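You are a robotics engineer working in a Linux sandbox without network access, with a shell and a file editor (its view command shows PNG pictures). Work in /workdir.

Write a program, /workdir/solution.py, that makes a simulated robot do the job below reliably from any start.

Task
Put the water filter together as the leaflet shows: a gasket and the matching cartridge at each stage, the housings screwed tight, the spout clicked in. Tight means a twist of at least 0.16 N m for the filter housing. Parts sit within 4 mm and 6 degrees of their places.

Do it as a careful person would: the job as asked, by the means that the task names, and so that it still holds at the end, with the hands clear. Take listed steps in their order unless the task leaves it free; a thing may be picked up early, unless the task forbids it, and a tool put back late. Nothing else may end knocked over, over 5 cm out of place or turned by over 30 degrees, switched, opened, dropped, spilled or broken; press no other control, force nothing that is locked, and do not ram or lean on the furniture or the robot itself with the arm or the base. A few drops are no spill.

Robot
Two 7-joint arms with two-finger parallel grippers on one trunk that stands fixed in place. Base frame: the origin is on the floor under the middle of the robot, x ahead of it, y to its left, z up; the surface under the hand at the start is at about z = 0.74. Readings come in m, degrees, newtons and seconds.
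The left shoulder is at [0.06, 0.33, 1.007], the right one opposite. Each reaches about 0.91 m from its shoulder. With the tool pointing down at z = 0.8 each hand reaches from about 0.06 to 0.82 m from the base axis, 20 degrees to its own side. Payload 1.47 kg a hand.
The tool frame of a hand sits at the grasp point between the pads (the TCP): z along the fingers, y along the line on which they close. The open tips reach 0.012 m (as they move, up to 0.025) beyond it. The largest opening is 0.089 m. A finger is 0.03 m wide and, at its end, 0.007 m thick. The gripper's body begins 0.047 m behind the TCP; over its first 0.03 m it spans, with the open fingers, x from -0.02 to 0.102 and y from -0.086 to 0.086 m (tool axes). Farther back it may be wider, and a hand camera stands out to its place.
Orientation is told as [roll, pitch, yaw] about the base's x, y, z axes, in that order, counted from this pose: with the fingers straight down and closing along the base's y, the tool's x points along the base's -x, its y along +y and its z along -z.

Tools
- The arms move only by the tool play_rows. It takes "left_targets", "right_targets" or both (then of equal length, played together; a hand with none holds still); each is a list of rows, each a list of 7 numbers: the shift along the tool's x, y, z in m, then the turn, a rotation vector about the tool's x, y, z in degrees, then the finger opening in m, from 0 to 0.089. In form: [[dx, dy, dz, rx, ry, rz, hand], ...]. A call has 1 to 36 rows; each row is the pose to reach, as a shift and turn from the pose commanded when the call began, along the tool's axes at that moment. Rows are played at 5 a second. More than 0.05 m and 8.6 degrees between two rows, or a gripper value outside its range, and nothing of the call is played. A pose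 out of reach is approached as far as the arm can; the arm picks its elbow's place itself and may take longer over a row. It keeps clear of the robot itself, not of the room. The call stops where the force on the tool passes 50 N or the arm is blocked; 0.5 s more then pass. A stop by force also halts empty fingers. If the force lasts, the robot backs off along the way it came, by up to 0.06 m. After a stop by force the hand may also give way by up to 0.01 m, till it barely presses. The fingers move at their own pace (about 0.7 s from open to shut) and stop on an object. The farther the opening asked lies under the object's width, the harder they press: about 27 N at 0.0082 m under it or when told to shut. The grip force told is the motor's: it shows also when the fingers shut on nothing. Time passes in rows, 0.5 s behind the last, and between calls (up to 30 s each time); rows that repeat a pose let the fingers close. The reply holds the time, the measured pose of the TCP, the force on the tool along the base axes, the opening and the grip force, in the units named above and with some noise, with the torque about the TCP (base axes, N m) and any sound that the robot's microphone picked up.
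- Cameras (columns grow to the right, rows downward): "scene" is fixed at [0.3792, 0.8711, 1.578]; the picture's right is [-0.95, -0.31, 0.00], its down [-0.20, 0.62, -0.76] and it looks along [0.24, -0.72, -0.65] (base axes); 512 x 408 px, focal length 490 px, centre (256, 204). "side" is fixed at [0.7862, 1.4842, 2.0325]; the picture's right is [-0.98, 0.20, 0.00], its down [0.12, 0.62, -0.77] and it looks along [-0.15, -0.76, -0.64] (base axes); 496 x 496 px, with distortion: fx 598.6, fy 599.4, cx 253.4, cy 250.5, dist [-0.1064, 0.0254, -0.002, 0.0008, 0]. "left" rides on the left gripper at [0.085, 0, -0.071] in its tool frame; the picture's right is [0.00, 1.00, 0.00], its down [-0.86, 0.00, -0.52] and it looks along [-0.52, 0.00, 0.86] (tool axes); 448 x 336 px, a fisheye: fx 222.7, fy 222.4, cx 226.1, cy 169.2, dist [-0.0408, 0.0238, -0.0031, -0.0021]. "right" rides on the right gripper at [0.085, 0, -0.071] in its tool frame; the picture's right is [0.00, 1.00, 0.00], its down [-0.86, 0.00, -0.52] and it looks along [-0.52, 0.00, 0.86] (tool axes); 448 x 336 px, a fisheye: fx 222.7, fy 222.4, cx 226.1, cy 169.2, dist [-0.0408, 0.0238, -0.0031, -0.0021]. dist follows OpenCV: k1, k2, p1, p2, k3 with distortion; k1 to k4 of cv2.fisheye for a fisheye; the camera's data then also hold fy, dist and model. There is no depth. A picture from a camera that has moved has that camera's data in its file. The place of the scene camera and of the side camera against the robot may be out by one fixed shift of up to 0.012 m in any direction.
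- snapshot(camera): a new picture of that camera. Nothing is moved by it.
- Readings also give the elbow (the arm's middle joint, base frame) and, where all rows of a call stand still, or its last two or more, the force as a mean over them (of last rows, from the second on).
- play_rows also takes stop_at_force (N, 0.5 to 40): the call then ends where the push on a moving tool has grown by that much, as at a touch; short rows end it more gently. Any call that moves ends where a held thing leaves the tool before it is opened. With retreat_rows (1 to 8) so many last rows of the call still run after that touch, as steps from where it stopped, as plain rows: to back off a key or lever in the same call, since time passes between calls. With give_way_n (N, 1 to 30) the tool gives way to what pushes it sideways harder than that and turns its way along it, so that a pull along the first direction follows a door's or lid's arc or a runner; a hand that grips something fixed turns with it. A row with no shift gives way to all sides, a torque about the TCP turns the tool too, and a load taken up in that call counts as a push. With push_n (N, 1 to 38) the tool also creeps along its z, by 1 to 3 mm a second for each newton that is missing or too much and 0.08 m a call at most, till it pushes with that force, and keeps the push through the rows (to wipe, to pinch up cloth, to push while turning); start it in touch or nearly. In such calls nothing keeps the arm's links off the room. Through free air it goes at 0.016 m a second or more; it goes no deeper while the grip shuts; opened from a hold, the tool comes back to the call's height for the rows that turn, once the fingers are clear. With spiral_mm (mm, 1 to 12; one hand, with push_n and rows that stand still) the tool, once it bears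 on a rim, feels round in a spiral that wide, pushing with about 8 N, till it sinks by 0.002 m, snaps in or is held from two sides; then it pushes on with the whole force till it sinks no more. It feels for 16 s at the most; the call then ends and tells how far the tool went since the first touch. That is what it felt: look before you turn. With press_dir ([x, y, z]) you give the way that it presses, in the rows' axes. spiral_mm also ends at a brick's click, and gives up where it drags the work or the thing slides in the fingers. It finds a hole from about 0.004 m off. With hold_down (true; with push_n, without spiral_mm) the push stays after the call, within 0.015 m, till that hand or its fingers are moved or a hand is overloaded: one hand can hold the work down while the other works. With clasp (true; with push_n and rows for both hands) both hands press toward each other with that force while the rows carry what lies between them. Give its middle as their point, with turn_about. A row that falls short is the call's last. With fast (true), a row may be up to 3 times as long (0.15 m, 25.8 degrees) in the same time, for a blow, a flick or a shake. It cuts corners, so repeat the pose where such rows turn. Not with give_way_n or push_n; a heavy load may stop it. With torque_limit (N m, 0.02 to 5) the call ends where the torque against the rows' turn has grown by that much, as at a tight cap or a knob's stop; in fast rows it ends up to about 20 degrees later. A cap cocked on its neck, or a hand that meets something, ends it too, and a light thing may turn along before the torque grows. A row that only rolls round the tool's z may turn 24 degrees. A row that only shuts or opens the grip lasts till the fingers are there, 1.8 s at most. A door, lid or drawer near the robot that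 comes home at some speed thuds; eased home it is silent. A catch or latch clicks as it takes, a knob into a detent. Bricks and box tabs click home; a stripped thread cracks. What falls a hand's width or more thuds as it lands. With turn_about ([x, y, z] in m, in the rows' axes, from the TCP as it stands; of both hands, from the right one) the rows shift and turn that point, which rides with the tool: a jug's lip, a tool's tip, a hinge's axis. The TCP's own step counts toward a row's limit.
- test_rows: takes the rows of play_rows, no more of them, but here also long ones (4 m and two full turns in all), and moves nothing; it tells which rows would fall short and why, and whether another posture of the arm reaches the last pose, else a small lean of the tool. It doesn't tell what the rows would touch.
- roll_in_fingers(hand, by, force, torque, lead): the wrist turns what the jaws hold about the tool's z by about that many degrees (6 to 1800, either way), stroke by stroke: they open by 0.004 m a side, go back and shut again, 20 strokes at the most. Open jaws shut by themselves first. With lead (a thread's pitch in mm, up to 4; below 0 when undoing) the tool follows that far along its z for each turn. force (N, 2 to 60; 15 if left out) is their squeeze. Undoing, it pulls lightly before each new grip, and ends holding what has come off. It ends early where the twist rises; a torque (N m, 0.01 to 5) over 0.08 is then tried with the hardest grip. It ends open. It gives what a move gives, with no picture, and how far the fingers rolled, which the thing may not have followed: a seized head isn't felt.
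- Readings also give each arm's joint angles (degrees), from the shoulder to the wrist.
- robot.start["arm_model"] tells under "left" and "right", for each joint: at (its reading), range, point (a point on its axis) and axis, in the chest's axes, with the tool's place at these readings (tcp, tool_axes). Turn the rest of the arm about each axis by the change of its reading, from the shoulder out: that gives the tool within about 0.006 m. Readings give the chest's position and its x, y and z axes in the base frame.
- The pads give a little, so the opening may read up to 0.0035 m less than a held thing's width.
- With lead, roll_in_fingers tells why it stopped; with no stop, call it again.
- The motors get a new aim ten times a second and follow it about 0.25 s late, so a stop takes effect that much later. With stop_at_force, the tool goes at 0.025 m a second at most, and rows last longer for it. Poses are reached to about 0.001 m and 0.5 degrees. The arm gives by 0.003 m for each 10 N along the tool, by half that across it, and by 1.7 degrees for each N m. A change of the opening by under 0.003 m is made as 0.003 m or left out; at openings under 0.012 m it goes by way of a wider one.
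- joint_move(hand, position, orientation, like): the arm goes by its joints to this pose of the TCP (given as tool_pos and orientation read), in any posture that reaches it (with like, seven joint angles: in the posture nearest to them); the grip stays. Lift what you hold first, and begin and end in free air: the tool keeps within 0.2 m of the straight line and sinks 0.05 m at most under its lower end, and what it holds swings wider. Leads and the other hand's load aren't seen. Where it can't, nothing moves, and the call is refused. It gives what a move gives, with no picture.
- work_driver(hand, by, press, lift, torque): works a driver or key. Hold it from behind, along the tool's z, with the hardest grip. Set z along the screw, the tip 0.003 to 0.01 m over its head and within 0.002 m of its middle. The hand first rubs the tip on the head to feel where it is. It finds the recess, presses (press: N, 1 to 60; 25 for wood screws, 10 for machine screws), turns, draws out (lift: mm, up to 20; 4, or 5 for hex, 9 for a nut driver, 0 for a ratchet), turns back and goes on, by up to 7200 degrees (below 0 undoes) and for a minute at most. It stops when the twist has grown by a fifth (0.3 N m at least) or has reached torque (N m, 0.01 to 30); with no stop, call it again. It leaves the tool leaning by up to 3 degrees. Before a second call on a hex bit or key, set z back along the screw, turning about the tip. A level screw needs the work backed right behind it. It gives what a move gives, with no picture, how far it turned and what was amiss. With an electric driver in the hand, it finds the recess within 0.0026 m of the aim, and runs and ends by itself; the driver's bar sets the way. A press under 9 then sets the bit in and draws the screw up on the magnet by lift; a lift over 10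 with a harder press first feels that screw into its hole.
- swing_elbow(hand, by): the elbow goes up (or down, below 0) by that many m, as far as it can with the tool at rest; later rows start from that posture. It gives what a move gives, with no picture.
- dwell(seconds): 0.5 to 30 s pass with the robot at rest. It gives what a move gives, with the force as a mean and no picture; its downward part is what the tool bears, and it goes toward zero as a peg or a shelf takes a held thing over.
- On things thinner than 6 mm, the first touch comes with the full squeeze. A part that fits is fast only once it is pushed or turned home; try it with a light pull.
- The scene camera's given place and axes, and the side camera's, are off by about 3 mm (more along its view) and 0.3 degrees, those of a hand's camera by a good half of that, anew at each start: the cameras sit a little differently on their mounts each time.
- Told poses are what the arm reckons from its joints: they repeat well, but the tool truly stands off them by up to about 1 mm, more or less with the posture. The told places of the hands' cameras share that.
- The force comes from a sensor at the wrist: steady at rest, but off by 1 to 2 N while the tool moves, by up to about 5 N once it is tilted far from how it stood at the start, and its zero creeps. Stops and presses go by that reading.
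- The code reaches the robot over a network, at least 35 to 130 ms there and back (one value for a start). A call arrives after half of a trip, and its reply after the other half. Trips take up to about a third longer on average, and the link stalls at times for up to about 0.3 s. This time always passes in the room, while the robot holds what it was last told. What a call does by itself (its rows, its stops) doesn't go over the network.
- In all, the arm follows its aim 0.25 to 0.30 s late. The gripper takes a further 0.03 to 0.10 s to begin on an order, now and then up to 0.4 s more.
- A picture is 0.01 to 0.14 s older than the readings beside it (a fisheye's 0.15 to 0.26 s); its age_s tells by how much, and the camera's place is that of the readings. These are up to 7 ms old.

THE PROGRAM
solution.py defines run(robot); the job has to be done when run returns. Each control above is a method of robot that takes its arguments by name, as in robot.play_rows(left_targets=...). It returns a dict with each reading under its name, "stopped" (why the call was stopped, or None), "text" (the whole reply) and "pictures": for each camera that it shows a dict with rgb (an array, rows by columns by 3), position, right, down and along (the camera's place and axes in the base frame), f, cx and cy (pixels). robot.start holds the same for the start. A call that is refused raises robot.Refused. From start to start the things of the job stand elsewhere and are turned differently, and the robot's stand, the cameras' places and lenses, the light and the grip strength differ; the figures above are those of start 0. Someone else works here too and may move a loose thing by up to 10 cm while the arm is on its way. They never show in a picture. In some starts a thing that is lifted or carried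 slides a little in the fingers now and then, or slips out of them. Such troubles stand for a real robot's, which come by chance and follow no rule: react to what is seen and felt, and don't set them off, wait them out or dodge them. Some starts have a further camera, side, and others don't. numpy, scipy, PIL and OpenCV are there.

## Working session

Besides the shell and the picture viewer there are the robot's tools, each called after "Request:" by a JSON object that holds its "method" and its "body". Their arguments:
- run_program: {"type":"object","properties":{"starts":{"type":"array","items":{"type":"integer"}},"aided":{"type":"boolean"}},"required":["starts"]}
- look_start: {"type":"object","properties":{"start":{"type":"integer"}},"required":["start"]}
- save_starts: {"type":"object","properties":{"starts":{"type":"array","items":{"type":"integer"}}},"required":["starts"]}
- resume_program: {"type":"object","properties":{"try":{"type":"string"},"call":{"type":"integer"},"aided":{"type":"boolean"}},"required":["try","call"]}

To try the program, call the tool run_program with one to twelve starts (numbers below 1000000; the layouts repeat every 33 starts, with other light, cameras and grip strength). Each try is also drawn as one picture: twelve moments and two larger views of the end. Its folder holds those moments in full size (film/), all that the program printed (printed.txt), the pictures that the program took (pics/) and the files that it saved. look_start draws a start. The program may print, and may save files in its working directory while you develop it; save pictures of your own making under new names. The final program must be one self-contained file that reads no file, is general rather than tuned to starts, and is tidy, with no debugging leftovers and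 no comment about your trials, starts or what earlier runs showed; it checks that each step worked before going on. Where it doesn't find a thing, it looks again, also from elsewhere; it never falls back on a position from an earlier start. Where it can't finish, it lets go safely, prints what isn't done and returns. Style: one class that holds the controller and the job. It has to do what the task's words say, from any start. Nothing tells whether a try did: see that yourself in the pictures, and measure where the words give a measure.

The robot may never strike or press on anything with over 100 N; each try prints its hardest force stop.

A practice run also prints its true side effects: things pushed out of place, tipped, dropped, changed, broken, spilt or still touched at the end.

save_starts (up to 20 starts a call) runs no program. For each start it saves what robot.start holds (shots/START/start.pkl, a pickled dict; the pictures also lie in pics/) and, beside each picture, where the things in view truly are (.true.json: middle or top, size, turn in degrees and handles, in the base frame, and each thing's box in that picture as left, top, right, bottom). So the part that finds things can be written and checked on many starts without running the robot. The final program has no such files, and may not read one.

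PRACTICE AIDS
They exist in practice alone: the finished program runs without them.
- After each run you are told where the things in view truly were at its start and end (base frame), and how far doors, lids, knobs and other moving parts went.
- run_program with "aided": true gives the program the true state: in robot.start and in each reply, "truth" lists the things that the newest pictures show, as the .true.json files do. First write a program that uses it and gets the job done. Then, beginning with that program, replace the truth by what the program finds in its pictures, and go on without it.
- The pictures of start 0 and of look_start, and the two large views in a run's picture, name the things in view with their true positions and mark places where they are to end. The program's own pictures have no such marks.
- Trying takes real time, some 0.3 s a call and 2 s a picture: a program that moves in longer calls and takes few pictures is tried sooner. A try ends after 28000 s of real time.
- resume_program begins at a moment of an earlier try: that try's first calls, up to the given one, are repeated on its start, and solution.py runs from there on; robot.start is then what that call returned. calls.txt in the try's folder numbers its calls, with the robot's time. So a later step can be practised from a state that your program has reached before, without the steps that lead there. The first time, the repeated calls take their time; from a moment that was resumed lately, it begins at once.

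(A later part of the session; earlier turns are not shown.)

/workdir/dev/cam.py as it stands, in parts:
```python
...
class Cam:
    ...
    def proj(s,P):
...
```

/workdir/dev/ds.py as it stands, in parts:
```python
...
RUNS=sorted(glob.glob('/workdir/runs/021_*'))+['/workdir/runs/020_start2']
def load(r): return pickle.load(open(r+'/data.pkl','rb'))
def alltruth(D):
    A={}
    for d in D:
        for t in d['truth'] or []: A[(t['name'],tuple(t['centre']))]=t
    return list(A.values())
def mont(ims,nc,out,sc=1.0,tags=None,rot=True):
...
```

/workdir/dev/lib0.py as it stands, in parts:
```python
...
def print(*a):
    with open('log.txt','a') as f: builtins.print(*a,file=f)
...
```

```bash
cd /workdir; cat src/c_motion.py; cat dev/dbg.py; cat dev/survey.py; cat dev/ds.py; cat dev/cam.py
```

```text
class FilterAssembler:
    """The controller of both arms, what they see, and the job."""

    def __init__(self, robot):
        self.robot = robot
        self.readings = dict(robot.start)
        self.aim = {hand: self.pose(hand) for hand in HANDS}
        self.opening = {hand: WIDE_OPEN for hand in HANDS}
        self.load = {hand: None for hand in HANDS}
        self.mounting = {hand: np.zeros(6) for hand in HANDS}
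        self.base = None
        self.table_middle = None
        self.trays = {}
        self.parts = []

    # ------------------------------------------------------------------ readings and rows

    def pose(self, hand):
        angles = Rotation.from_euler("xyz", self.readings[hand + "_orientation"], degrees=True)
        return np.array(self.readings[hand + "_tool_pos"], float), angles.as_matrix() @ FINGERS_DOWN

    def gap(self, hand):
        return self.readings[hand + "_finger_gap"]

    def squeeze(self, hand):
        return self.readings[hand + "_finger_force"]

    def command(self, name, **arguments):
        reply = getattr(self.robot, name)(**arguments)
        self.readings.update(reply)
        return reply

    def rows(self, hand, poses):
        start, axes = self.aim[hand]
        rows, last = [], np.zeros(3)
        for p, frame in poses:
            swing = Rotation.from_matrix(axes.T @ frame).as_rotvec(degrees=True)
            last = min((swing, swing - 360 * unit(swing)), key=lambda v: np.linalg.norm(v - last))
            rows.append([*map(float, axes.T @ (p - start)), *map(float, last), float(self.opening[hand])])
        return rows

    def follow(self, hand, poses, **options):
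        """Plays the poses as rows. The reply tells under "arrived" whether the last one was reached."""
        while True:
            rows = self.rows(hand, poses[:36])
            count = next((i for i, row in enumerate(rows) if np.linalg.norm(row[3:6]) > 165), len(rows))
            reply = self.command("play_rows", **{hand + "_targets": rows[:count]}, **options)
            self.aim[hand], poses = poses[count - 1], poses[count:]
            reply["arrived"] = not reply["stopped"] and self.lag(hand) < 4
            if reply["stopped"] or "push_n" in options or self.lag(hand) > 1:
                self.aim[hand] = self.pose(hand)
            if not poses or not reply["arrived"]:
                return reply

    def lag(self, hand):
        """How far the tool stands from its aim, in millimetres or in degrees."""
        (p, frame), (aim, aim_frame) = self.pose(hand), self.aim[hand]
        return max(1000 * np.linalg.norm(p - aim), np.degrees(Rotation.from_matrix(frame.T @ aim_frame).magnitude()))

    def glide(self, hand, p=None, frame=None, step=0.03, rest=0, **options):
        """A short straight move, then `rest` rows standing still."""
        start, axes = self.aim[hand]
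        shift = np.zeros(3) if p is None else p - start
        swing = np.zeros(3) if frame is None else Rotation.from_matrix(axes.T @ frame).as_rotvec()
        count = int(max(1, np.ceil(np.linalg.norm(shift) / step), np.ceil(np.degrees(np.linalg.norm(swing)) / 7)))
        poses = [(start + shift * t, axes @ Rotation.from_rotvec(swing * t).as_matrix())
                 for t in np.arange(1, count + 1) / count]
        return self.follow(hand, poses + poses[-1:] * rest, **options)

    def shift(self, hand, by, **options):
        return self.glide(hand, self.aim[hand][0] + by, **options)

    def set_fingers(self, hand, opening, rest=2):
        self.opening[hand] = opening
        return self.glide(hand, rest=rest)

    def down(self, hand):
        """The way down in the tool's axes."""
        return [float(v) for v in -self.aim[hand][1][2]]

    # ------------------------------------------------------------------ reach and room

    @staticmethod
    def wrist(hand, p, fingers):
        """How far the arm is stretched, and the way from the tool's axis to the wrist joint."""
        arm = p - WRIST_LENGTH * fingers - SHOULDER[hand]
        inward = unit(np.cross(np.cross(UP, arm), fingers))
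        return np.linalg.norm(arm + WRIST_OFFSET * inward, axis=-1), inward

    def reaches(self, hand, p, frame):
        return self.wrist(hand, p, frame[:, 2])[0] <= MAX_STRETCH

    def twist(self, hand, p, frame):
        """The roll of the tool against the arm; the last joint has its stops near 0 and 360."""
        inward = self.wrist(hand, p, frame[:, 2])[1]
        return np.degrees(np.arctan2(-np.cross(inward, frame[:, 0]) @ frame[:, 2], inward @ frame[:, 0])) % 360

    def twist_now(self, hand):
        twist = self.twist(hand, *self.aim[hand])
        by_joint = 180 + self.readings[hand + "_joint angles"][6] * (1 if hand == "left" else -1)
        return twist + 360 * round((by_joint - twist) / 360)

    def clearance(self, hand, poses, opening=None, ignore=(), spheres=None):
        """The least room round the gripper and its load at each pose."""
        if spheres is None:
            spheres = gripper_spheres(self.opening[hand] if opening is None else opening)
            if self.load[hand]:
                spheres = np.vstack([spheres, part_spheres(self.load[hand])])
        frames = np.array([frame for _, frame in poses])
        points = np.array([p for p, _ in poses])[:, None] + spheres[:, :3] @ frames.transpose(0, 2, 1)
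        return (self.room(points, ignore) - spheres[:, 3]).min(1)

    def room(self, points, ignore=()):
        """The distance from each point to the nearest thing that is known to be there."""
        boxes = [((TABLE_FRONT + 0.4, 0, TABLE - 0.4), 0, (0.4, 1, 0.4)),
                 ((LEAFLET_FOOT + 0.2, 0, TABLE), 0, (0.19, 0.3, 0.27))]
        cylinders = []
        if self.base is not None:
            boxes.append(((TABLE_FRONT + 0.5, self.table_middle - TABLE_HALF_WIDTH - 0.43, 1), 0, (0.42, 0.4, 1)))
            if "base" not in ignore:
                boxes.append((self.on_base(0, TABLE), self.base[2], (*BASE_HALF, BASE_TOP - TABLE)))
                for y in STAGES:
                    cylinders += [(self.on_base(y, TABLE), self.on_base(y, BOSS_TOP), 0.022),
                                  (self.on_base(y, TABLE), self.on_base(y, SPIGOT_TOP), 0.006)]
                cylinders.append((self.on_base(SOCKET, TABLE), self.on_base(SOCKET, SOCKET_TOP), 0.012))
        for x, y, yaw in self.trays.values():
            boxes.append(((x, y, TABLE), yaw, (*TRAY_HALF, TRAY_FLOOR - TABLE)))
            corners = (np.array([[1, 1, 0], [1, -1, 0], [-1, -1, 0], [-1, 1, 0]]) * [*TRAY_HALF, 0]) @ turn(UP, -yaw)
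            corners += [x, y, RIB_TOP - 0.003]
            cylinders += [(a, b, 0.003) for a, b in zip(corners, np.roll(corners, 1, 0))]
        for part in self.parts:
            if any(part is other for other in ignore):
                continue
            radius, length = SIZE[part.kind]
            if part.kind == "spout":
                line = part.foot + spout_line(6)[[0, 6, 7, 8, 9, 10, 11]] @ part.axes.T
                cylinders += [(a, b, TUBE_RADIUS + 0.002) for a, b in zip(line, line[1:])]
                cylinders += [(line[-1], line[-1] - 0.015 * part.axes[:, 2], TUBE_RADIUS + 0.002),
                              (part.foot, along(part, 0.055), 0.012)]
            else:
                cylinders.append((part.foot, along(part, length), radius))
        return np.min([box_distance(points, *box) for box in boxes]
                      + [cylinder_distance(points, *cylinder) for cylinder in cylinders], 0)

    def on_base(self, y, z, x=0.0):
        return at_height(self.base, z) + turn(UP, self.base[2]) @ [x, y, 0]

    # ------------------------------------------------------------------ travelling

    def leg(self, hand, start, end, step, angle_step):
        """Evenly spaced poses from one (position, finger direction, twist) to another."""
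        def poses_at(shares):
            p, fingers, twist = (a + (b - a) * shares[:, None] for a, b in zip(start, end))
            fingers = unit(fingers)
            inward = self.wrist(hand, p, fingers)[1]
            x = np.cos(np.radians(twist)) * inward - np.sin(np.radians(twist)) * np.cross(fingers, inward)
            return p, np.stack([x, np.cross(fingers, x), fingers], -1)

        shares = np.linspace(0, 1, 61)
        p, frames = poses_at(shares)
        turns = np.degrees(Rotation.from_matrix(frames[:-1].transpose(0, 2, 1) @ frames[1:]).magnitude())
        effort = np.r_[0, np.cumsum(np.maximum(np.linalg.norm(p[1] - p[0]) / step, turns / angle_step) + 1e-9)]
        marks = np.linspace(0, effort[-1], int(np.ceil(effort[-1])) + 1)[1:]
        return list(zip(*poses_at(np.interp(marks, effort, shares))))

    def drawn_in(self, hand, p, fingers):
        """The point moved towards the shoulder until the arm reaches it."""
        while self.wrist(hand, p, fingers)[0] > MAX_STRETCH - 0.004:
            p = p + 0.005 * unit(at_height(SHOULDER[hand] - p, 0))
        return p

    def routes(self, hand, start, end):
        """Ways from start to end: straight, over the top, or round by the table's front."""
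        yield [start, end]
        for height in max(start[0][2], end[0][2]) + np.array([0, 0.02, 0.04, 0.07, 0.1, 0.14, 0.18, 0.24]):
            first, last = [(self.drawn_in(hand, at_height(p, height), fingers), fingers, twist)
                           for p, fingers, twist in (start, end)]
            yield [start, first, last, end]
            before = [(np.array([min(p[0], TABLE_FRONT + 0.08), p[1], p[2]]), fingers, twist)
                      for p, fingers, twist in (first, last)]
            yield [start, first, *before, last, end]

    def route_is_free(self, hand, route, margin):
        ends = [self.clearance(hand, self.leg(hand, stop, stop, 1, 1))[0] - 0.001 for stop in (route[0], route[-1])]
        for a, b in zip(route, route[1:]):
            poses = self.leg(hand, a, b, 0.012, 5)
            if self.wrist(hand, np.array([p for p, _ in poses]), np.array([f[:, 2] for _, f in poses]))[0].max() \
                    > MAX_STRETCH + 0.004:
                return False
            needed = np.full(len(poses), margin)
            for stop, room in zip((route[0], route[-1]), ends):
                sideways = np.array([np.linalg.norm((p - stop[0])[:2]) for p, _ in poses])
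                needed = np.minimum(needed, room + 0.2 * sideways)
            if (self.clearance(hand, poses) < needed).any():
                return False
        return True

    def arm_can(self, hand, poses):
        picks = np.unique(np.linspace(0, len(poses) - 1, 30).round().astype(int))
        reply = self.robot.test_rows(**{hand + "_targets": self.rows(hand, [poses[i] for i in picks])})
        if "fall short" in reply["text"]: log("TEST", reply["text"][-400:])
        return "fall short" not in reply["text"]

    def travel(self, hand, p, frame, margin=0.015):
        """Takes the tool to the pose by a way that is free and in reach. Tells whether it got there."""
        now = self.twist_now(hand)
        twist = self.twist(hand, p, frame)
        twists = sorted((t for t in (twist - 360, twist, twist + 360) if -10 < t < 370), key=lambda t: abs(t - now))
        start = (self.aim[hand][0], self.aim[hand][1][:, 2], now)
        for twist in twists:
            free = (route for route in self.routes(hand, start, (p, frame[:, 2], twist))
                    if self.route_is_free(hand, route, margin))
            for route, _ in zip(free, range(3)):
                poses = []
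                for a, b in zip(route, route[1:]):
                    if np.linalg.norm(a[0] - b[0]) > 1e-4 or a[2] != b[2] or b is route[-1]:
                        poses += self.leg(hand, a, b, 0.032 if self.load[hand] else 0.045, 8)
                        poses.append(poses[-1])
                if self.arm_can(hand, poses):
                    return self.follow(hand, poses)["arrived"]
        return False

    def swing_to(self, hand, p, frame):
        """Goes to the pose by the joints, into the posture with the elbow on top. Only for free air."""
        side = 1 if hand == "left" else -1
        like = [-side * bearing(p - SHOULDER[hand]), 25, 0, 90, 0, 65, side * (self.twist(hand, p, frame) - 180)]
        angles = Rotation.from_matrix(frame @ FINGERS_DOWN).as_euler("xyz", degrees=True)
        try:
            reply = self.command("joint_move", hand=hand, position=[float(v) for v in p],
                                 orientation=[float(v) for v in angles], like=[float(v) for v in like])
        except self.robot.Refused:
            return False
        self.aim[hand] = (p, frame)
        if reply["stopped"] or self.lag(hand) > 1:
            self.aim[hand] = self.pose(hand)
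        return not reply["stopped"]

    def park(self, hand):
        if np.linalg.norm(self.aim[hand][0] - PARKING[hand]) > 0.02:
            twist = np.clip(self.twist_now(hand), 30, 330)
            self.travel(hand, PARKING[hand], tool_frame(bearing(PARKING[hand] - SHOULDER[hand]) + twist))

    def work_with(self, hand):
        """Makes room for this hand."""
        self.park(HANDS[1 - HANDS.index(hand)])

    def view_pose(self, hand, target, yaw, distance, steepness):
        """A pose from which the camera sees the target from `steepness` above the level, clear of the fingers."""
        frame = tool_frame(yaw, max(0.0, 90 - steepness - 20))
        eye = target + distance * (np.sin(np.radians(steepness)) * UP - np.cos(np.radians(steepness)) * heading(yaw))
        return eye - frame @ [0.085, 0, -0.071], frame


import pickle, builtins, time
def log(*a):
    with open('log.txt','a') as f: builtins.print(*a,file=f)
np.set_printoptions(precision=4,suppress=True,linewidth=200)
def truth_parts(T):
    out=[]
    for t in T:
        n=t['name']; c=np.array(t['centre'],float)
        k=next((k for k in SIZE if k in n),None)
        if k is None: continue
        if k=='spout': out.append(new_part(k,at_height(c,t['foot_top_z'][0])+0.030*heading(t['yaw']+90),turn(UP,t['yaw']+90)))
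        elif t['tilt']<45: out.append(new_part(k,c-UP*SIZE[k][1]/2))
        else: out.append(new_part(k,at_height(c,0.744)))
    return out
class S(FilterAssembler):
    n=0; T={}
    def snap(s,h,tag):
        r=s.robot.snapshot(camera=h); p=r['pictures'][h]; s.readings.update(r)
        s.data.append(dict(tag=tag,hand=h,pic=p,pose=s.pose(h),gap=s.gap(h),truth=r.get('truth'),q=s.readings[h+'_joint angles']))
        s.seen=r.get('truth') or []
        return s.seen
    def go(s,h,p,R,tag):
        if not s.reaches(h,p,R): p=s.drawn_in(h,p,R[:,2])
        t=time.process_time(); ok=s.travel(h,p,R); log(tag,ok,p,round(s.twist(h,p,R)),s.readings[h+'_joint angles'],'lag %.2f'%s.lag(h),'cpu %.1f'%(time.process_time()-t),s.readings['time_s'])
        if ok: return s.snap(h,tag)
        pass
        return []
def run(robot):
    log(time.time())
    s=S(robot); s.data=[]
    try: survey(s)
    finally: log(time.time()); pickle.dump(s.data,open('data.pkl','wb'))
def survey(s):
    s.park('left'); s.park('right')
    h='right'; T=s.go(h,np.array([0.48,-0.10,1.03]),tool_frame(0,12),'find')
    b=[t for t in T if 'base' in t['name']][0]; s.base=np.array([*b['centre'][:2],0.]); by=s.table_middle=b['centre'][1]
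    for h,sg in (('right',-1),('left',1)):
        s.work_with(h)
        if h=='left': s.go(h,np.array([0.48,0.10,1.03]),tool_frame(0,12),'find')
        C=np.array([0.70,by+sg*0.34,0.77]); A={}
        for yaw in (-50,-18,25) if h=='right' else (50,18,-25):
            p,R=s.view_pose(h,C,yaw,0.34,62); 
            for t in s.go(h,p,R,'over'): A[(t['name'],tuple(t['centre']))]=t
        P=[q for q in truth_parts(A.values()) if (q.foot[1]-by)*sg>0]; s.parts+=P
        if h=='right':
            sp=[q for q in P if q.kind=='spout'][0]
            for yaw in (80,-80,180):
                p,R=s.view_pose(h,along(sp,0.1),yaw,0.24,68); p[2]=max(p[2],0.975); s.go(h,p,R,'spout')
        for q in P:
            if q.kind=='spout': continue
            az=bearing(q.foot-SHOULDER[h])
            for dz,yaw,lean in product((0,0.03,0.06),(0,) if q.kind=='gasket' else (az+20,az-20,az+60,az-60),(0,15)):
                p=along(q,SIZE[q.kind][1]+0.05+dz); R=tool_frame(yaw,lean)
                if s.reaches(h,p,R) and s.clearance(h,[(p,R)])[0]>0.02: s.go(h,p,R,'hover '+q.kind); break
        p=np.array([0.62,by+sg*0.05,0.925]); az=bearing(p-SHOULDER[h])
        tw=(20,100,180,260,340)
        tw=tw if s.twist_now(h)<180 else tw[::-1]
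        s.travel(h,p,tool_frame(az+tw[0]))
        for t in tw:
            ok=s.swing_to(h,p,tool_frame(az+t)); s.snap(h,'cal'); log('cal',ok,s.readings[h+'_joint angles'],s.pose(h)[0],s.readings['time_s'])
        if h=='left':
            p,R=s.view_pose(h,s.on_base(0.03,0.757,-0.045),0,0.22,40); s.go(h,p,R,'label')
import pickle,glob,cv2,numpy as np,sys
RUNS=sorted(glob.glob('/workdir/runs/021_*'))+['/workdir/runs/020_start2']
def load(r): return pickle.load(open(r+'/data.pkl','rb'))
def alltruth(D):
    A={}
    for d in D:
        for t in d['truth'] or []: A[(t['name'],tuple(t['centre']))]=t
    return list(A.values())
def mont(ims,nc,out,sc=1.0,tags=None,rot=True):
    L=[]
    for k,im in enumerate(ims):
        if im.ndim==2: im=np.dstack([im]*3)
        im=np.clip(im,0,255).astype(np.uint8)[:,:,::-1]
        if rot: im=im[::-1,::-1]
        im=cv2.resize(im.copy(),None,fx=sc,fy=sc,interpolation=cv2.INTER_AREA if sc<1 else cv2.INTER_CUBIC)
        if tags: cv2.putText(im,str(tags[k]),(3,14),0,0.5,(0,255,255),1)
        L.append(im)
    H=max(i.shape[0] for i in L); W=max(i.shape[1] for i in L)
    L=[cv2.copyMakeBorder(i,0,H-i.shape[0],0,W-i.shape[1],0) for i in L]
    while len(L)%nc: L.append(L[0]*0)
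    cv2.imwrite(out,np.vstack([np.hstack(L[k:k+nc]) for k in range(0,len(L),nc)]))
if __name__=='__main__':
    D=load(sys.argv[1]); idx=eval(sys.argv[2]) if len(sys.argv)>2 else range(len(D)); sc=float(sys.argv[3]) if len(sys.argv)>3 else 0.7
    mont([D[i]['pic']['rgb'] for i in idx],int(1950/448/sc),'/workdir/view/v1.png',sc,[f"{i} {D[i]['tag']}" for i in idx])
import numpy as np, cv2, pickle
class Cam:
    def __init__(s,p):
        s.rgb=p['rgb']; s.o=np.array(p['position'],float); s.R=np.array([p['right'],p['down'],p['along']],float)
        s.fx=p['f']; s.fy=p.get('fy',p['f']); s.cx=p['cx']; s.cy=p['cy']; s.model=p.get('model','pinhole'); s.k=np.array(p.get('dist',[0]*5),float)
    def proj(s,P):
        P=np.asarray(P,float); q=(P-s.o)@s.R.T; x,y,z=q[...,0],q[...,1],q[...,2]
        if s.model=='fisheye':
            r=np.hypot(x,y)+1e-12; t=np.arctan2(r,z); t2=t*t; k=s.k
            d=t*(1+t2*(k[0]+t2*(k[1]+t2*(k[2]+t2*k[3]))))/r; u,v=x*d,y*d
        else:
            a,b=x/z,y/z; r2=a*a+b*b; k=s.k; g=1+r2*(k[0]+r2*(k[1]+r2*k[4]))
            u=a*g+2*k[2]*a*b+k[3]*(r2+2*a*a); v=b*g+k[2]*(r2+2*b*b)+2*k[3]*a*b
        return np.stack([u*s.fx+s.cx,v*s.fy+s.cy],-1)
    def ray(s,uv):
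        uv=np.asarray(uv,float); a=(uv[...,0]-s.cx)/s.fx; b=(uv[...,1]-s.cy)/s.fy; k=s.k
        if s.model=='fisheye':
            d=np.hypot(a,b)+1e-12; t=d.copy()
            for _ in range(10):
                t2=t*t; t=d/(1+t2*(k[0]+t2*(k[1]+t2*(k[2]+t2*k[3]))))
            q=np.stack([a/d*np.sin(t),b/d*np.sin(t),np.cos(t)],-1)
        else:
            x,y=a.copy(),b.copy()
            for _ in range(10):
                r2=x*x+y*y; g=1+r2*(k[0]+r2*(k[1]+r2*k[4]))
                x,y=(a-2*k[2]*x*y-k[3]*(r2+2*x*x))/g,(b-k[2]*(r2+2*y*y)-2*k[3]*x*y)/g
            q=np.stack([x,y,np.ones_like(x)],-1); q/=np.linalg.norm(q,axis=-1,keepdims=True)
        return q@s.R
    def onz(s,uv,z):
        d=s.ray(uv); return s.o+d*((z-s.o[2])/d[...,2])[...,None]
    def plane(s,org,ex,ey,nx,ny,res):
        I,J=np.meshgrid(np.arange(nx),np.arange(ny))
        P=np.array(org)+res*(I[...,None]*np.array(ex)+J[...,None]*np.array(ey))
        m=s.proj(P).astype(np.float32)
        return cv2.remap(s.rgb,m[...,0],m[...,1],cv2.INTER_CUBIC)
def ld(f): return Cam(pickle.load(open(f,'rb'))['pic'])
def tri(obs):
    A=np.zeros((3,3)); b=np.zeros(3)
    for c,uv in obs:
        d=c.ray(np.array(uv,float)); M=np.eye(3)-np.outer(d,d); A+=M; b+=M@c.o
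    P=np.linalg.solve(A,b)
    return P,[np.round(c.proj(P)-uv,1) for c,uv in obs]
def ortho(c,x0,x1,y0,y1,z,res=0.00025,grid=0.01):
    """top view: up=+x, left=+y"""
    nx=int((y1-y0)/res); ny=int((x1-x0)/res)
    im=c.plane([x1,y1,z],[0,-1,0],[-1,0,0],nx,ny,res)[:,:,::-1].copy()
    if grid:
        for y in np.arange(np.ceil(y0/grid)*grid,y1,grid):
            i=int(round((y1-y)/res)); cv2.line(im,(i,0),(i,8),(0,255,0),1); cv2.putText(im,f'{y*1000:.0f}',(i-12,20),0,0.35,(0,90,0),1)
        for x in np.arange(np.ceil(x0/grid)*grid,x1,grid):
            j=int(round((x1-x)/res)); cv2.line(im,(0,j),(8,j),(0,255,0),1); cv2.putText(im,f'{x*1000:.0f}',(10,j+4),0,0.35,(0,90,0),1)
    return im
def front(c,y0,y1,z0,z1,x,res=0.00025,grid=0.01):
    nx=int((y1-y0)/res); ny=int((z1-z0)/res)
    im=c.plane([x,y1,z1],[0,-1,0],[0,0,-1],nx,ny,res)[:,:,::-1].copy()
    if grid:
        for y in np.arange(np.ceil(y0/grid)*grid,y1,grid):
            i=int(round((y1-y)/res)); cv2.line(im,(i,0),(i,8),(0,255,0),1); cv2.putText(im,f'{y*1000:.0f}',(i-12,20),0,0.35,(0,90,0),1)
        for z in np.arange(np.ceil(z0/grid)*grid,z1,grid):
            j=int(round((z1-z)/res)); cv2.line(im,(0,j),(8,j),(0,255,0),1); cv2.putText(im,f'{z*1000:.0f}',(10,j+4),0,0.35,(0,90,0),1)
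    return im
```

```bash
cd /workdir; python dev/ds.py runs/021_start30 "[0,1,2,3,4,5,6,7,8,9,10,11]" 1.0; ls start0/pics; cat dev/lg.sh
```

```text
000_left.json
000_left.png
000_right.json
000_right.png
000_scene.json
000_scene.png
000_side.json
000_side.png
#!/bin/bash
for d in $(ls -dt /workdir/runs/* | head -${1:-1} | tac); do echo $d; sed -e 's/ t [0-9.]* p//' -e 's/stop stopped in row/STOP/' -e 's/array(//g' -e 's/  */ /g' -e 's/(left hand): the force on the tool changed by as much.*/force/' -e 's/(right hand): the force on the tool changed by as much.*/force/' $d/log.txt | cut -c1-${2:-220}; done
```

View /workdir/view/v1.png

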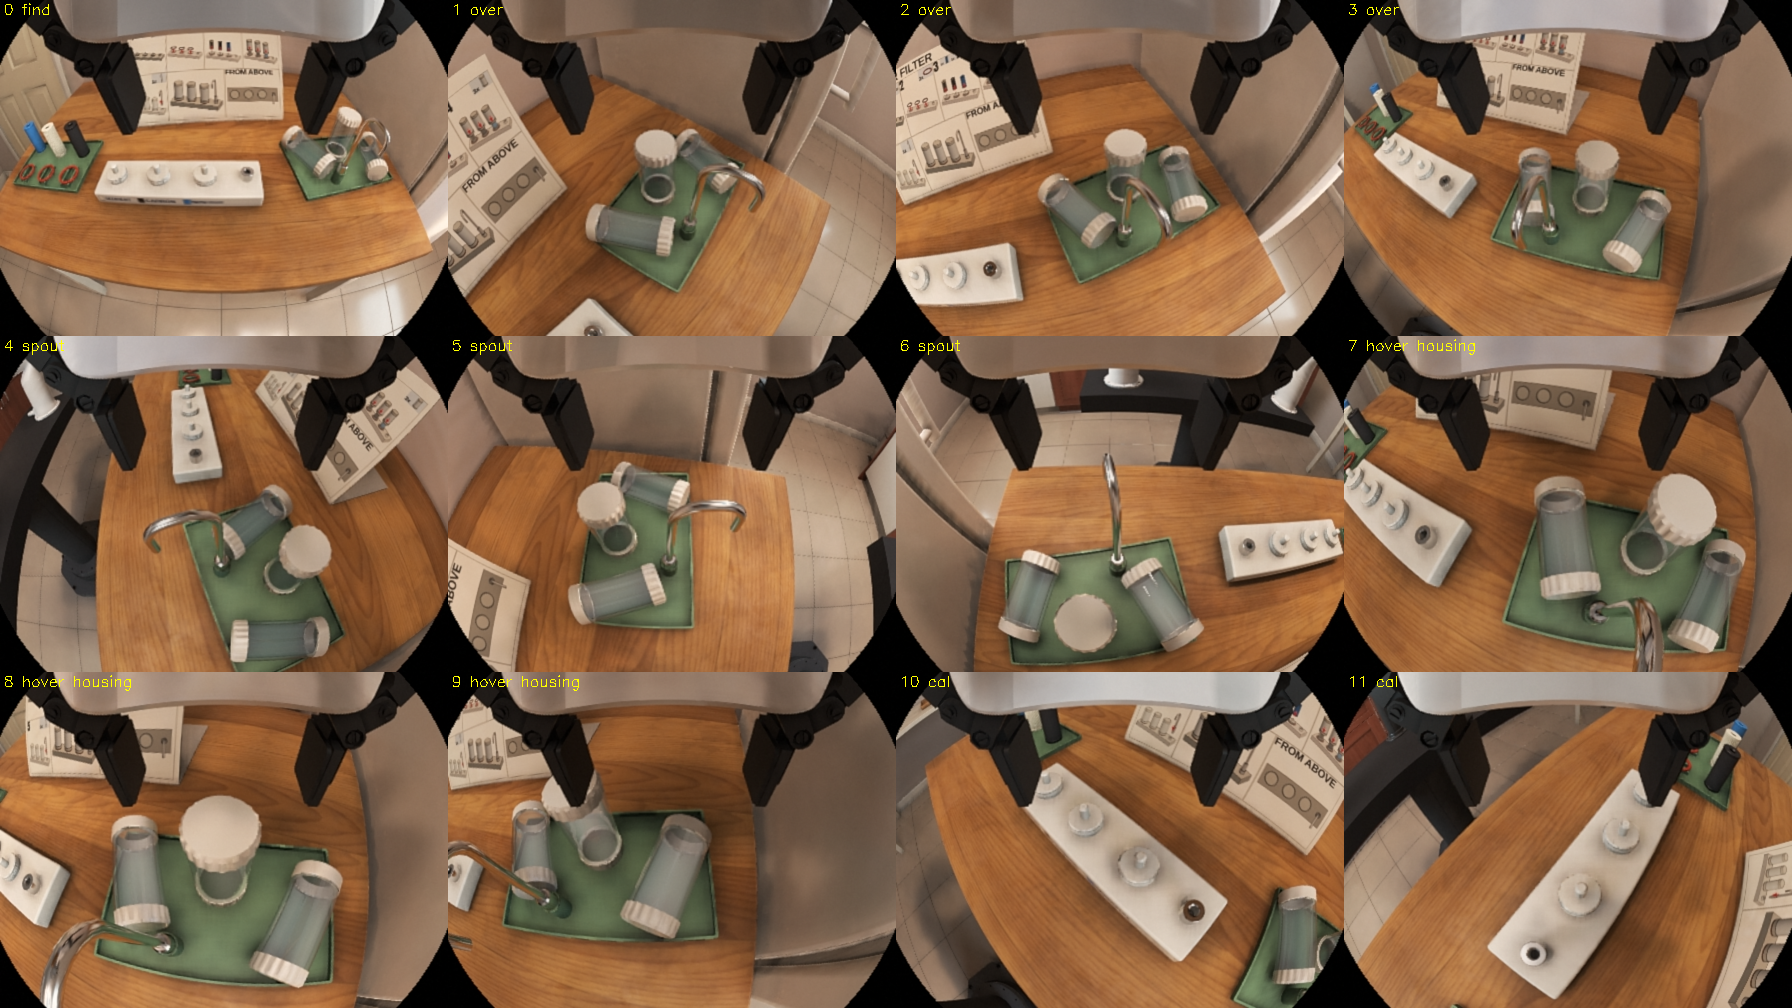

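View /workdir/start0/pics/000_scene.png

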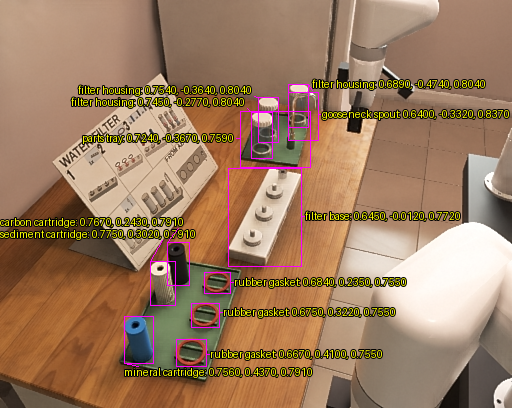

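```bash
cd /workdir; python dev/ds.py runs/021_start30 "[15,16,17,18,19,20,22,23,25,27,28,30]" 1.0; python - <<'E'
import sys; sys.path.insert(0,'dev')
from ds import *
D=load('runs/021_start30')
for i,d in enumerate(D): print(i,d['tag'],d['hand'],np.round(d['pose'][0],3))
for t in alltruth(D): print(t)
E
```

```text
0 find right [ 0.48 -0.1   1.03]
1 over right [ 0.658 -0.303  1.011]
2 over right [ 0.637 -0.331  1.012]
3 over right [ 0.64  -0.38   1.011]
4 spout right [ 0.657 -0.351  0.998]
5 spout right [ 0.657 -0.346  0.998]
6 spout right [ 0.66  -0.349  0.998]
7 hover housing right [ 0.716 -0.29   0.915]
8 hover housing right [ 0.744 -0.378  0.915]
9 hover housing right [ 0.712 -0.47   0.915]
10 cal right [ 0.62  -0.062  0.925]
11 cal right [ 0.62  -0.062  0.925]
12 cal right [ 0.62  -0.062  0.925]
13 cal right [ 0.62  -0.062  0.925]
14 cal right [ 0.62  -0.062  0.925]
15 find left [0.48  0.099 1.031]
16 over left [0.658 0.277 1.012]
17 over left [0.638 0.307 1.012]
18 over left [0.641 0.356 1.012]
19 hover gasket left [0.667 0.439 0.807]
20 hover sediment left [0.75  0.349 0.889]
21 hover gasket left [0.665 0.351 0.807]
22 hover carbon left [0.746 0.26  0.888]
23 hover gasket left [0.662 0.263 0.807]
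24 hover mineral left [0.772 0.457 0.888]
25 cal left [0.62  0.038 0.925]
26 cal left [0.62  0.038 0.925]
27 cal left [0.62  0.038 0.925]
28 cal left [0.62  0.038 0.925]
29 cal left [0.62  0.038 0.925]
30 label left [0.541 0.018 0.88 ]
{'name': 'rubber gasket', 'centre': [0.667, 0.439, 0.755], 'size': [0.055, 0.055, 0.004], 'yaw': -92.0, 'tilt': 0, 'foot_top_z': [0.753, 0.757]}
{'name': 'sediment cartridge', 'centre': [0.749, 0.349, 0.791], 'size': [0.035, 0.035, 0.095], 'yaw': -92.0, 'tilt': 0, 'foot_top_z': [0.744, 0.839]}
{'name': 'rubber gasket', 'centre': [0.665, 0.351, 0.755], 'size': [0.055, 0.055, 0.004], 'yaw': -92.0, 'tilt': 0, 'foot_top_z': [0.753, 0.757]}
{'name': 'carbon cartridge', 'centre': [0.746, 0.261, 0.791], 'size': [0.035, 0.035, 0.095], 'yaw': -92.0, 'tilt': 0, 'foot_top_z': [0.744, 0.839]}
{'name': 'rubber gasket', 'centre': [0.662, 0.263, 0.755], 'size': [0.055, 0.055, 0.004], 'yaw': -92.0, 'tilt': 0, 'foot_top_z': [0.753, 0.757]}
{'name': 'mineral cartridge', 'centre': [0.772, 0.457, 0.791], 'size': [0.035, 0.035, 0.095], 'yaw': 129.0, 'tilt': 0, 'foot_top_z': [0.744, 0.839]}
{'name': 'filter housing', 'centre': [0.717, -0.29, 0.773], 'size': [0.058, 0.058, 0.121], 'yaw': -60.0, 'tilt': 90, 'foot_top_z': [0.74, 0.805]}
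{'name': 'filter housing', 'centre': [0.744, -0.378, 0.804], 'size': [0.058, 0.058, 0.121], 'yaw': -80.0, 'tilt': 0, 'foot_top_z': [0.744, 0.865]}
{'name': 'filter housing', 'centre': [0.712, -0.47, 0.773], 'size': [0.058, 0.058, 0.121], 'yaw': -13.0, 'tilt': 90, 'foot_top_z': [0.743, 0.802]}
{'name': 'gooseneck spout', 'centre': [0.628, -0.354, 0.837], 'size': [0.018, 0.074, 0.187], 'yaw': -80.0, 'tilt': 2, 'foot_top_z': [0.743, 0.932]}
{'name': 'filter base', 'centre': [0.645, -0.012, 0.772], 'size': [0.325, 0.09, 0.065], 'yaw': -90.0, 'tilt': 0, 'foot_top_z': [0.74, 0.805]}
{'name': 'parts tray', 'centre': [0.715, -0.383, 0.759], 'size': [0.27, 0.17, 0.038], 'yaw': -80.0, 'tilt': 0, 'foot_top_z': [0.74, 0.778]}
{'name': 'leaflet', 'centre': [0.96, -0.053, 0.873], 'size': [0.42, 0.193, 0.265], 'yaw': -86.0, 'tilt': 0, 'foot_top_z': [0.74, 1.005]}
{'name': 'parts tray', 'centre': [0.707, 0.35, 0.746], 'size': [0.27, 0.17, 0.013], 'yaw': -92.0, 'tilt': 0, 'foot_top_z': [0.74, 0.753]}
```

View /workdir/view/v1.png

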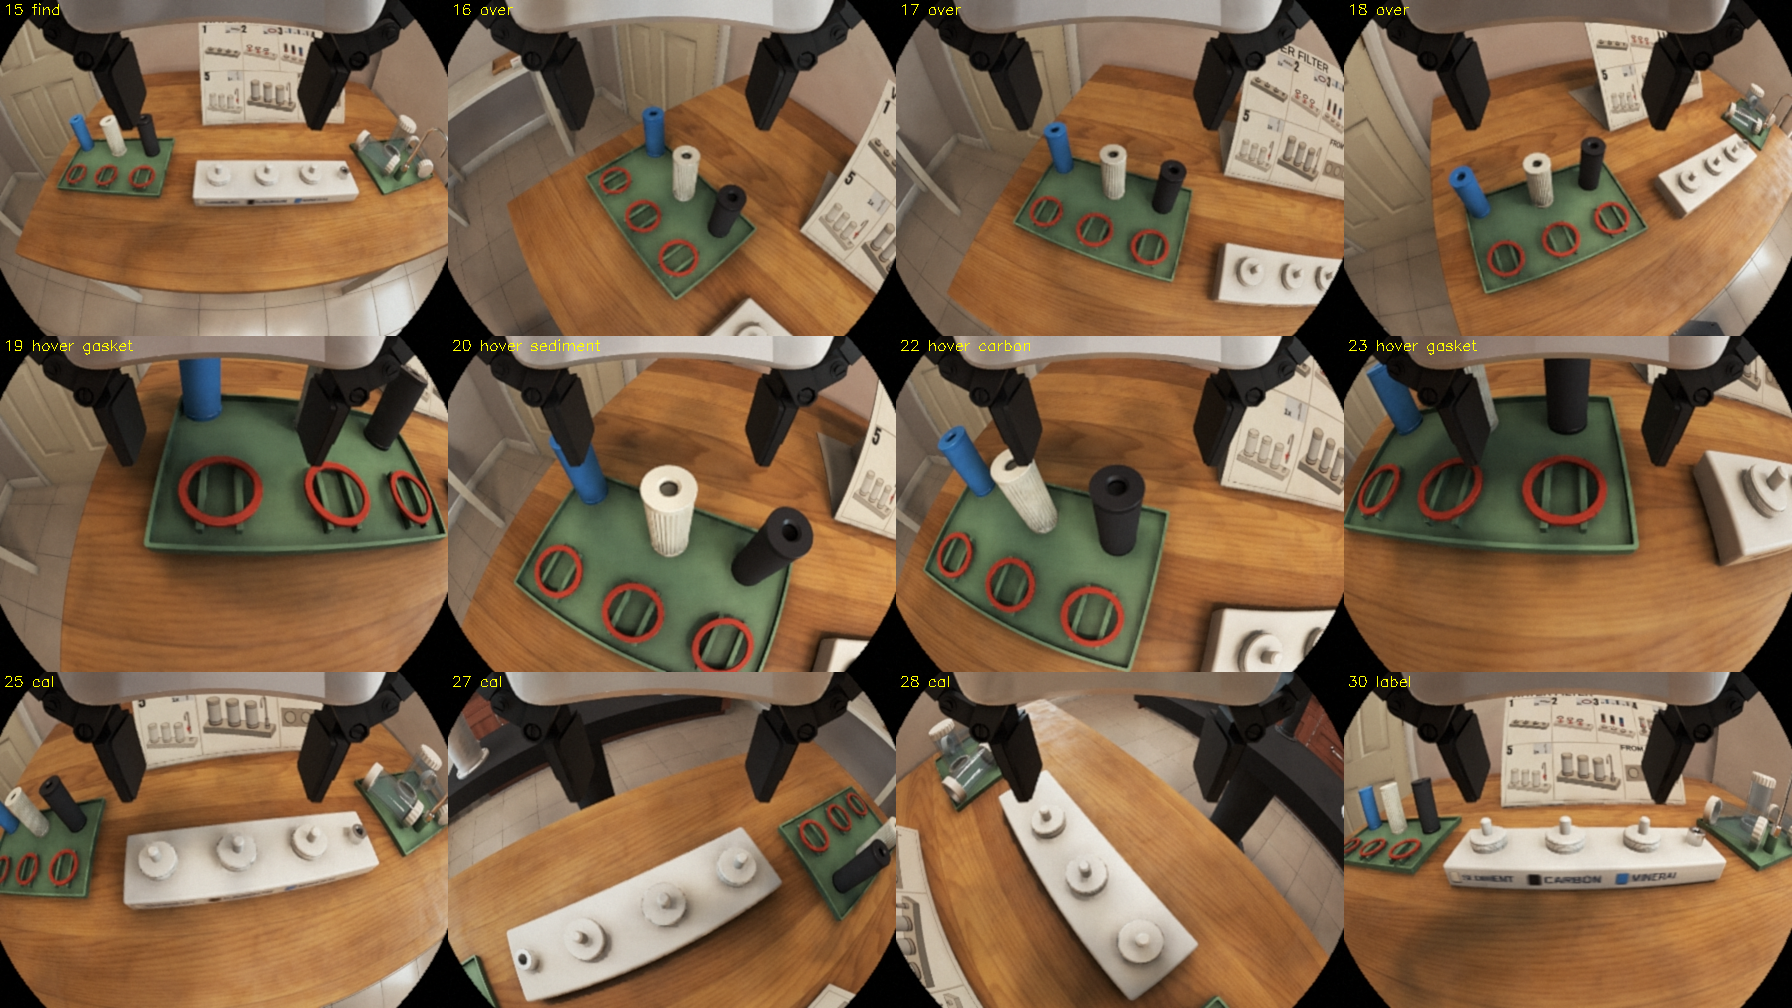

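```bash
cd /workdir; cat > dev/colstat.py <<'E'
import sys; sys.path.insert(0,'dev')
from ds import *; from cam import Cam
np.set_printoptions(precision=2,suppress=True,linewidth=220)
def col(c,P):
    uv=c.proj(np.array(P,float)).reshape(-1,2); u=np.round(uv).astype(int)
    ok=(u[:,0]>0)&(u[:,0]<447)&(u[:,1]>0)&(u[:,1]<335)
    return np.median(c.rgb[u[ok,1],u[ok,0]],0).astype(int)
for r in RUNS:
    D=load(r); T=alltruth(D); b=[t for t in T if 'base' in t['name']][0]['centre']
    for h in ('right','left'):
        ds=[d for d in D if d['hand']==h]
        f=Cam(ds[0]['pic'])
        wood=[col(Cam(d['pic']),[[x,b[1]+y,0.74] for x in np.linspace(0.5,0.58,9) for y in np.linspace(-.1,.1,9)]) for d in ds if d['tag'] in('find',)]
        base=[col(Cam(d['pic']),[[b[0]+x,b[1]+y,0.773] for x in (-.035,.035) for y in np.linspace(-.1,.1,9)]) for d in ds if d['tag'] in('find','cal')]
        s=f"{r[-7:]} {h[0]} wood {wood[0]} base {base[0]} {[int(x[1]) for x in base]}"
        ov=Cam([d for d in ds if d['tag']=='over'][1]['pic'])
        tr=[t for t in T if 'tray' in t['name'] and (t['centre'][1]>b[1])==(h=='left')][0]['centre']
        s+=f" tray {col(ov,[[tr[0]+x,tr[1]+y,0.744] for x in np.linspace(-.07,.07,9) for y in np.linspace(-.1,.1,15)])}"
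        if h=='left':
            for k in ('sediment','carbon','mineral'):
                c=[t for t in T if k in t['name']][0]['centre']; s+=f" {k[:3]} {col(ov,[[c[0],c[1],z] for z in np.linspace(.76,.80,9)])}"
            c=[t for t in T if 'gasket' in t['name']][1]['centre']; s+=f" g {col(ov,[[c[0]+.025*np.cos(a),c[1]+.025*np.sin(a),.756] for a in np.linspace(0,6,20)])}"
        print(s)
E
python dev/colstat.py
```

```text
start10 r wood [136  87  49] base [206 201 191] [201, 205, 207, 201, 187, 199] tray [85 97 73]
start10 l wood [196 129  70] base [251 238 220] [238, 254, 237, 236, 233, 236] tray [ 96 101  75] sed [162 145 120] car [41 35 31] min [ 43  79 115] g [158  61  44]
start13 r wood [138  87  48] base [196 185 173] [185, 179, 187, 189, 177, 177] tray [78 87 65]
start13 l wood [180 122  70] base [238 231 220] [231, 194, 206, 212, 216, 220] tray [75 88 66] sed [173 165 149] car [34 31 29] min [ 50 110 179] g [144  55  41]
start14 r wood [155  94  50] base [235 217 197] [217, 194, 194, 195, 200, 182] tray [ 93 102  73]
start14 l wood [181 113  60] base [234 218 201] [218, 220, 247, 252, 210, 223] tray [ 91 100  75] sed [193 176 150] car [42 37 34] min [ 48  90 133] g [155  61  43]
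start17 r wood [179 113  61] base [240 227 216] [227, 199, 220, 202, 216, 210] tray [119 126  92]
start17 l wood [182 131  69] base [205 198 191] [198, 197, 196, 199, 190, 185] tray [97 99 77] sed [185 171 150] car [38 32 30] min [ 48  91 136] g [135  66  48]
start18 r wood [138  88  49] base [219 215 202] [215, 175, 199, 212, 183, 200] tray [82 95 71]
start18 l wood [173 114  63] base [225 221 211] [221, 205, 218, 218, 213, 241] tray [78 90 71] sed [155 145 125] car [34 31 30] min [ 42  81 126] g [157  59  44]
start28 r wood [149  88  45] base [219 203 184] [203, 180, 178, 187, 166, 170] tray [81 86 63]
start28 l wood [194 125  66] base [245 231 216] [231, 228, 225, 239, 242, 230] tray [102 104  76] sed [215 188 153] car [43 36 33] min [ 47  80 109] g [174  74  52]
_start3 r wood [159 100  55] base [217 208 192] [208, 190, 206, 211, 189, 196] tray [83 96 70]
_start3 l wood [186 117  66] base [255 246 229] [246, 241, 239, 253, 254, 229] tray [88 95 72] sed [143 129 106] car [42 38 36] min [ 59 120 187] g [174  64  48]
start30 r wood [154  95  51] base [229 210 192] [210, 180, 182, 198, 158, 171] tray [100 100  78]
start30 l wood [166 111  62] base [219 210 197] [210, 207, 207, 207, 217, 203] tray [76 86 63] sed [173 166 146] car [30 28 26] min [ 39  79 119] g [137  52  37]
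start31 r wood [103  65  35] base [140 135 130] [135, 108, 122, 126, 131, 121] tray [59 71 52]
start31 l wood [221 157  90] base [251 237 230] [237, 230, 214, 214, 226, 225] tray [113 113  88] sed [203 181 155] car [42 37 35] min [ 58 114 174] g [180  83  60]
_start4 r wood [199 128  68] base [255 243 227] [243, 210, 233, 232, 223, 218] tray [101 113  82]
_start4 l wood [188 129  75] base [253 244 237] [244, 237, 223, 234, 231, 218] tray [81 95 75] sed [181 180 167] car [31 30 28] min [ 57 123 194] g [137  66  49]
_start5 r wood [145  96  52] base [210 202 188] [202, 173, 187, 190, 166, 171] tray [82 94 70]
_start5 l wood [193 132  78] base [251 246 238] [246, 231, 246, 238, 234, 235] tray [78 90 70] sed [170 165 144] car [29 24 23] min [ 43  82 126] g [148  58  44]
_start8 r wood [228 159  89] base [255 255 251] [255, 242, 254, 255, 254, 213] tray [104 124  98]
_start8 l wood [189 135  77] base [239 236 231] [236, 230, 194, 253, 224, 221] tray [ 84 101  77] sed [223 220 206] car [39 38 38] min [ 72 161 236] g [176  71  55]
_start2 r wood [174 108  56] base [247 231 211] [231, 195, 190, 209, 199, 209] tray [102 115  81]
_start2 l wood [163 103  58] base [247 238 221] [238, 220, 226, 236, 212, 213] tray [89 97 74] sed [159 143 117] car [40 35 33] min [ 45  86 128] g [155  62  46]
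```

```bash
cd /workdir; cat > dev/z1.py <<'E'
import sys; sys.path.insert(0,'dev')
from ds import *
D=load('runs/021_start30')
def crop(i,x0,y0,w,h,sc): 
    im=D[i]['pic']['rgb'][::-1,::-1][y0:y0+h,x0:x0+w]; return cv2.resize(im,None,fx=sc,fy=sc,interpolation=cv2.INTER_CUBIC)
ims=[crop(4,130,150,150,110,4),crop(5,180,140,150,110,4),crop(8,60,110,150,110,4),crop(10,180,180,150,110,4),crop(25,100,130,150,110,4),crop(8,215,185,150,140,3.14)]
mont(ims,3,'view/v1.png',1.0,rot=False)
E
python dev/z1.py
```

```text
(no output)
```

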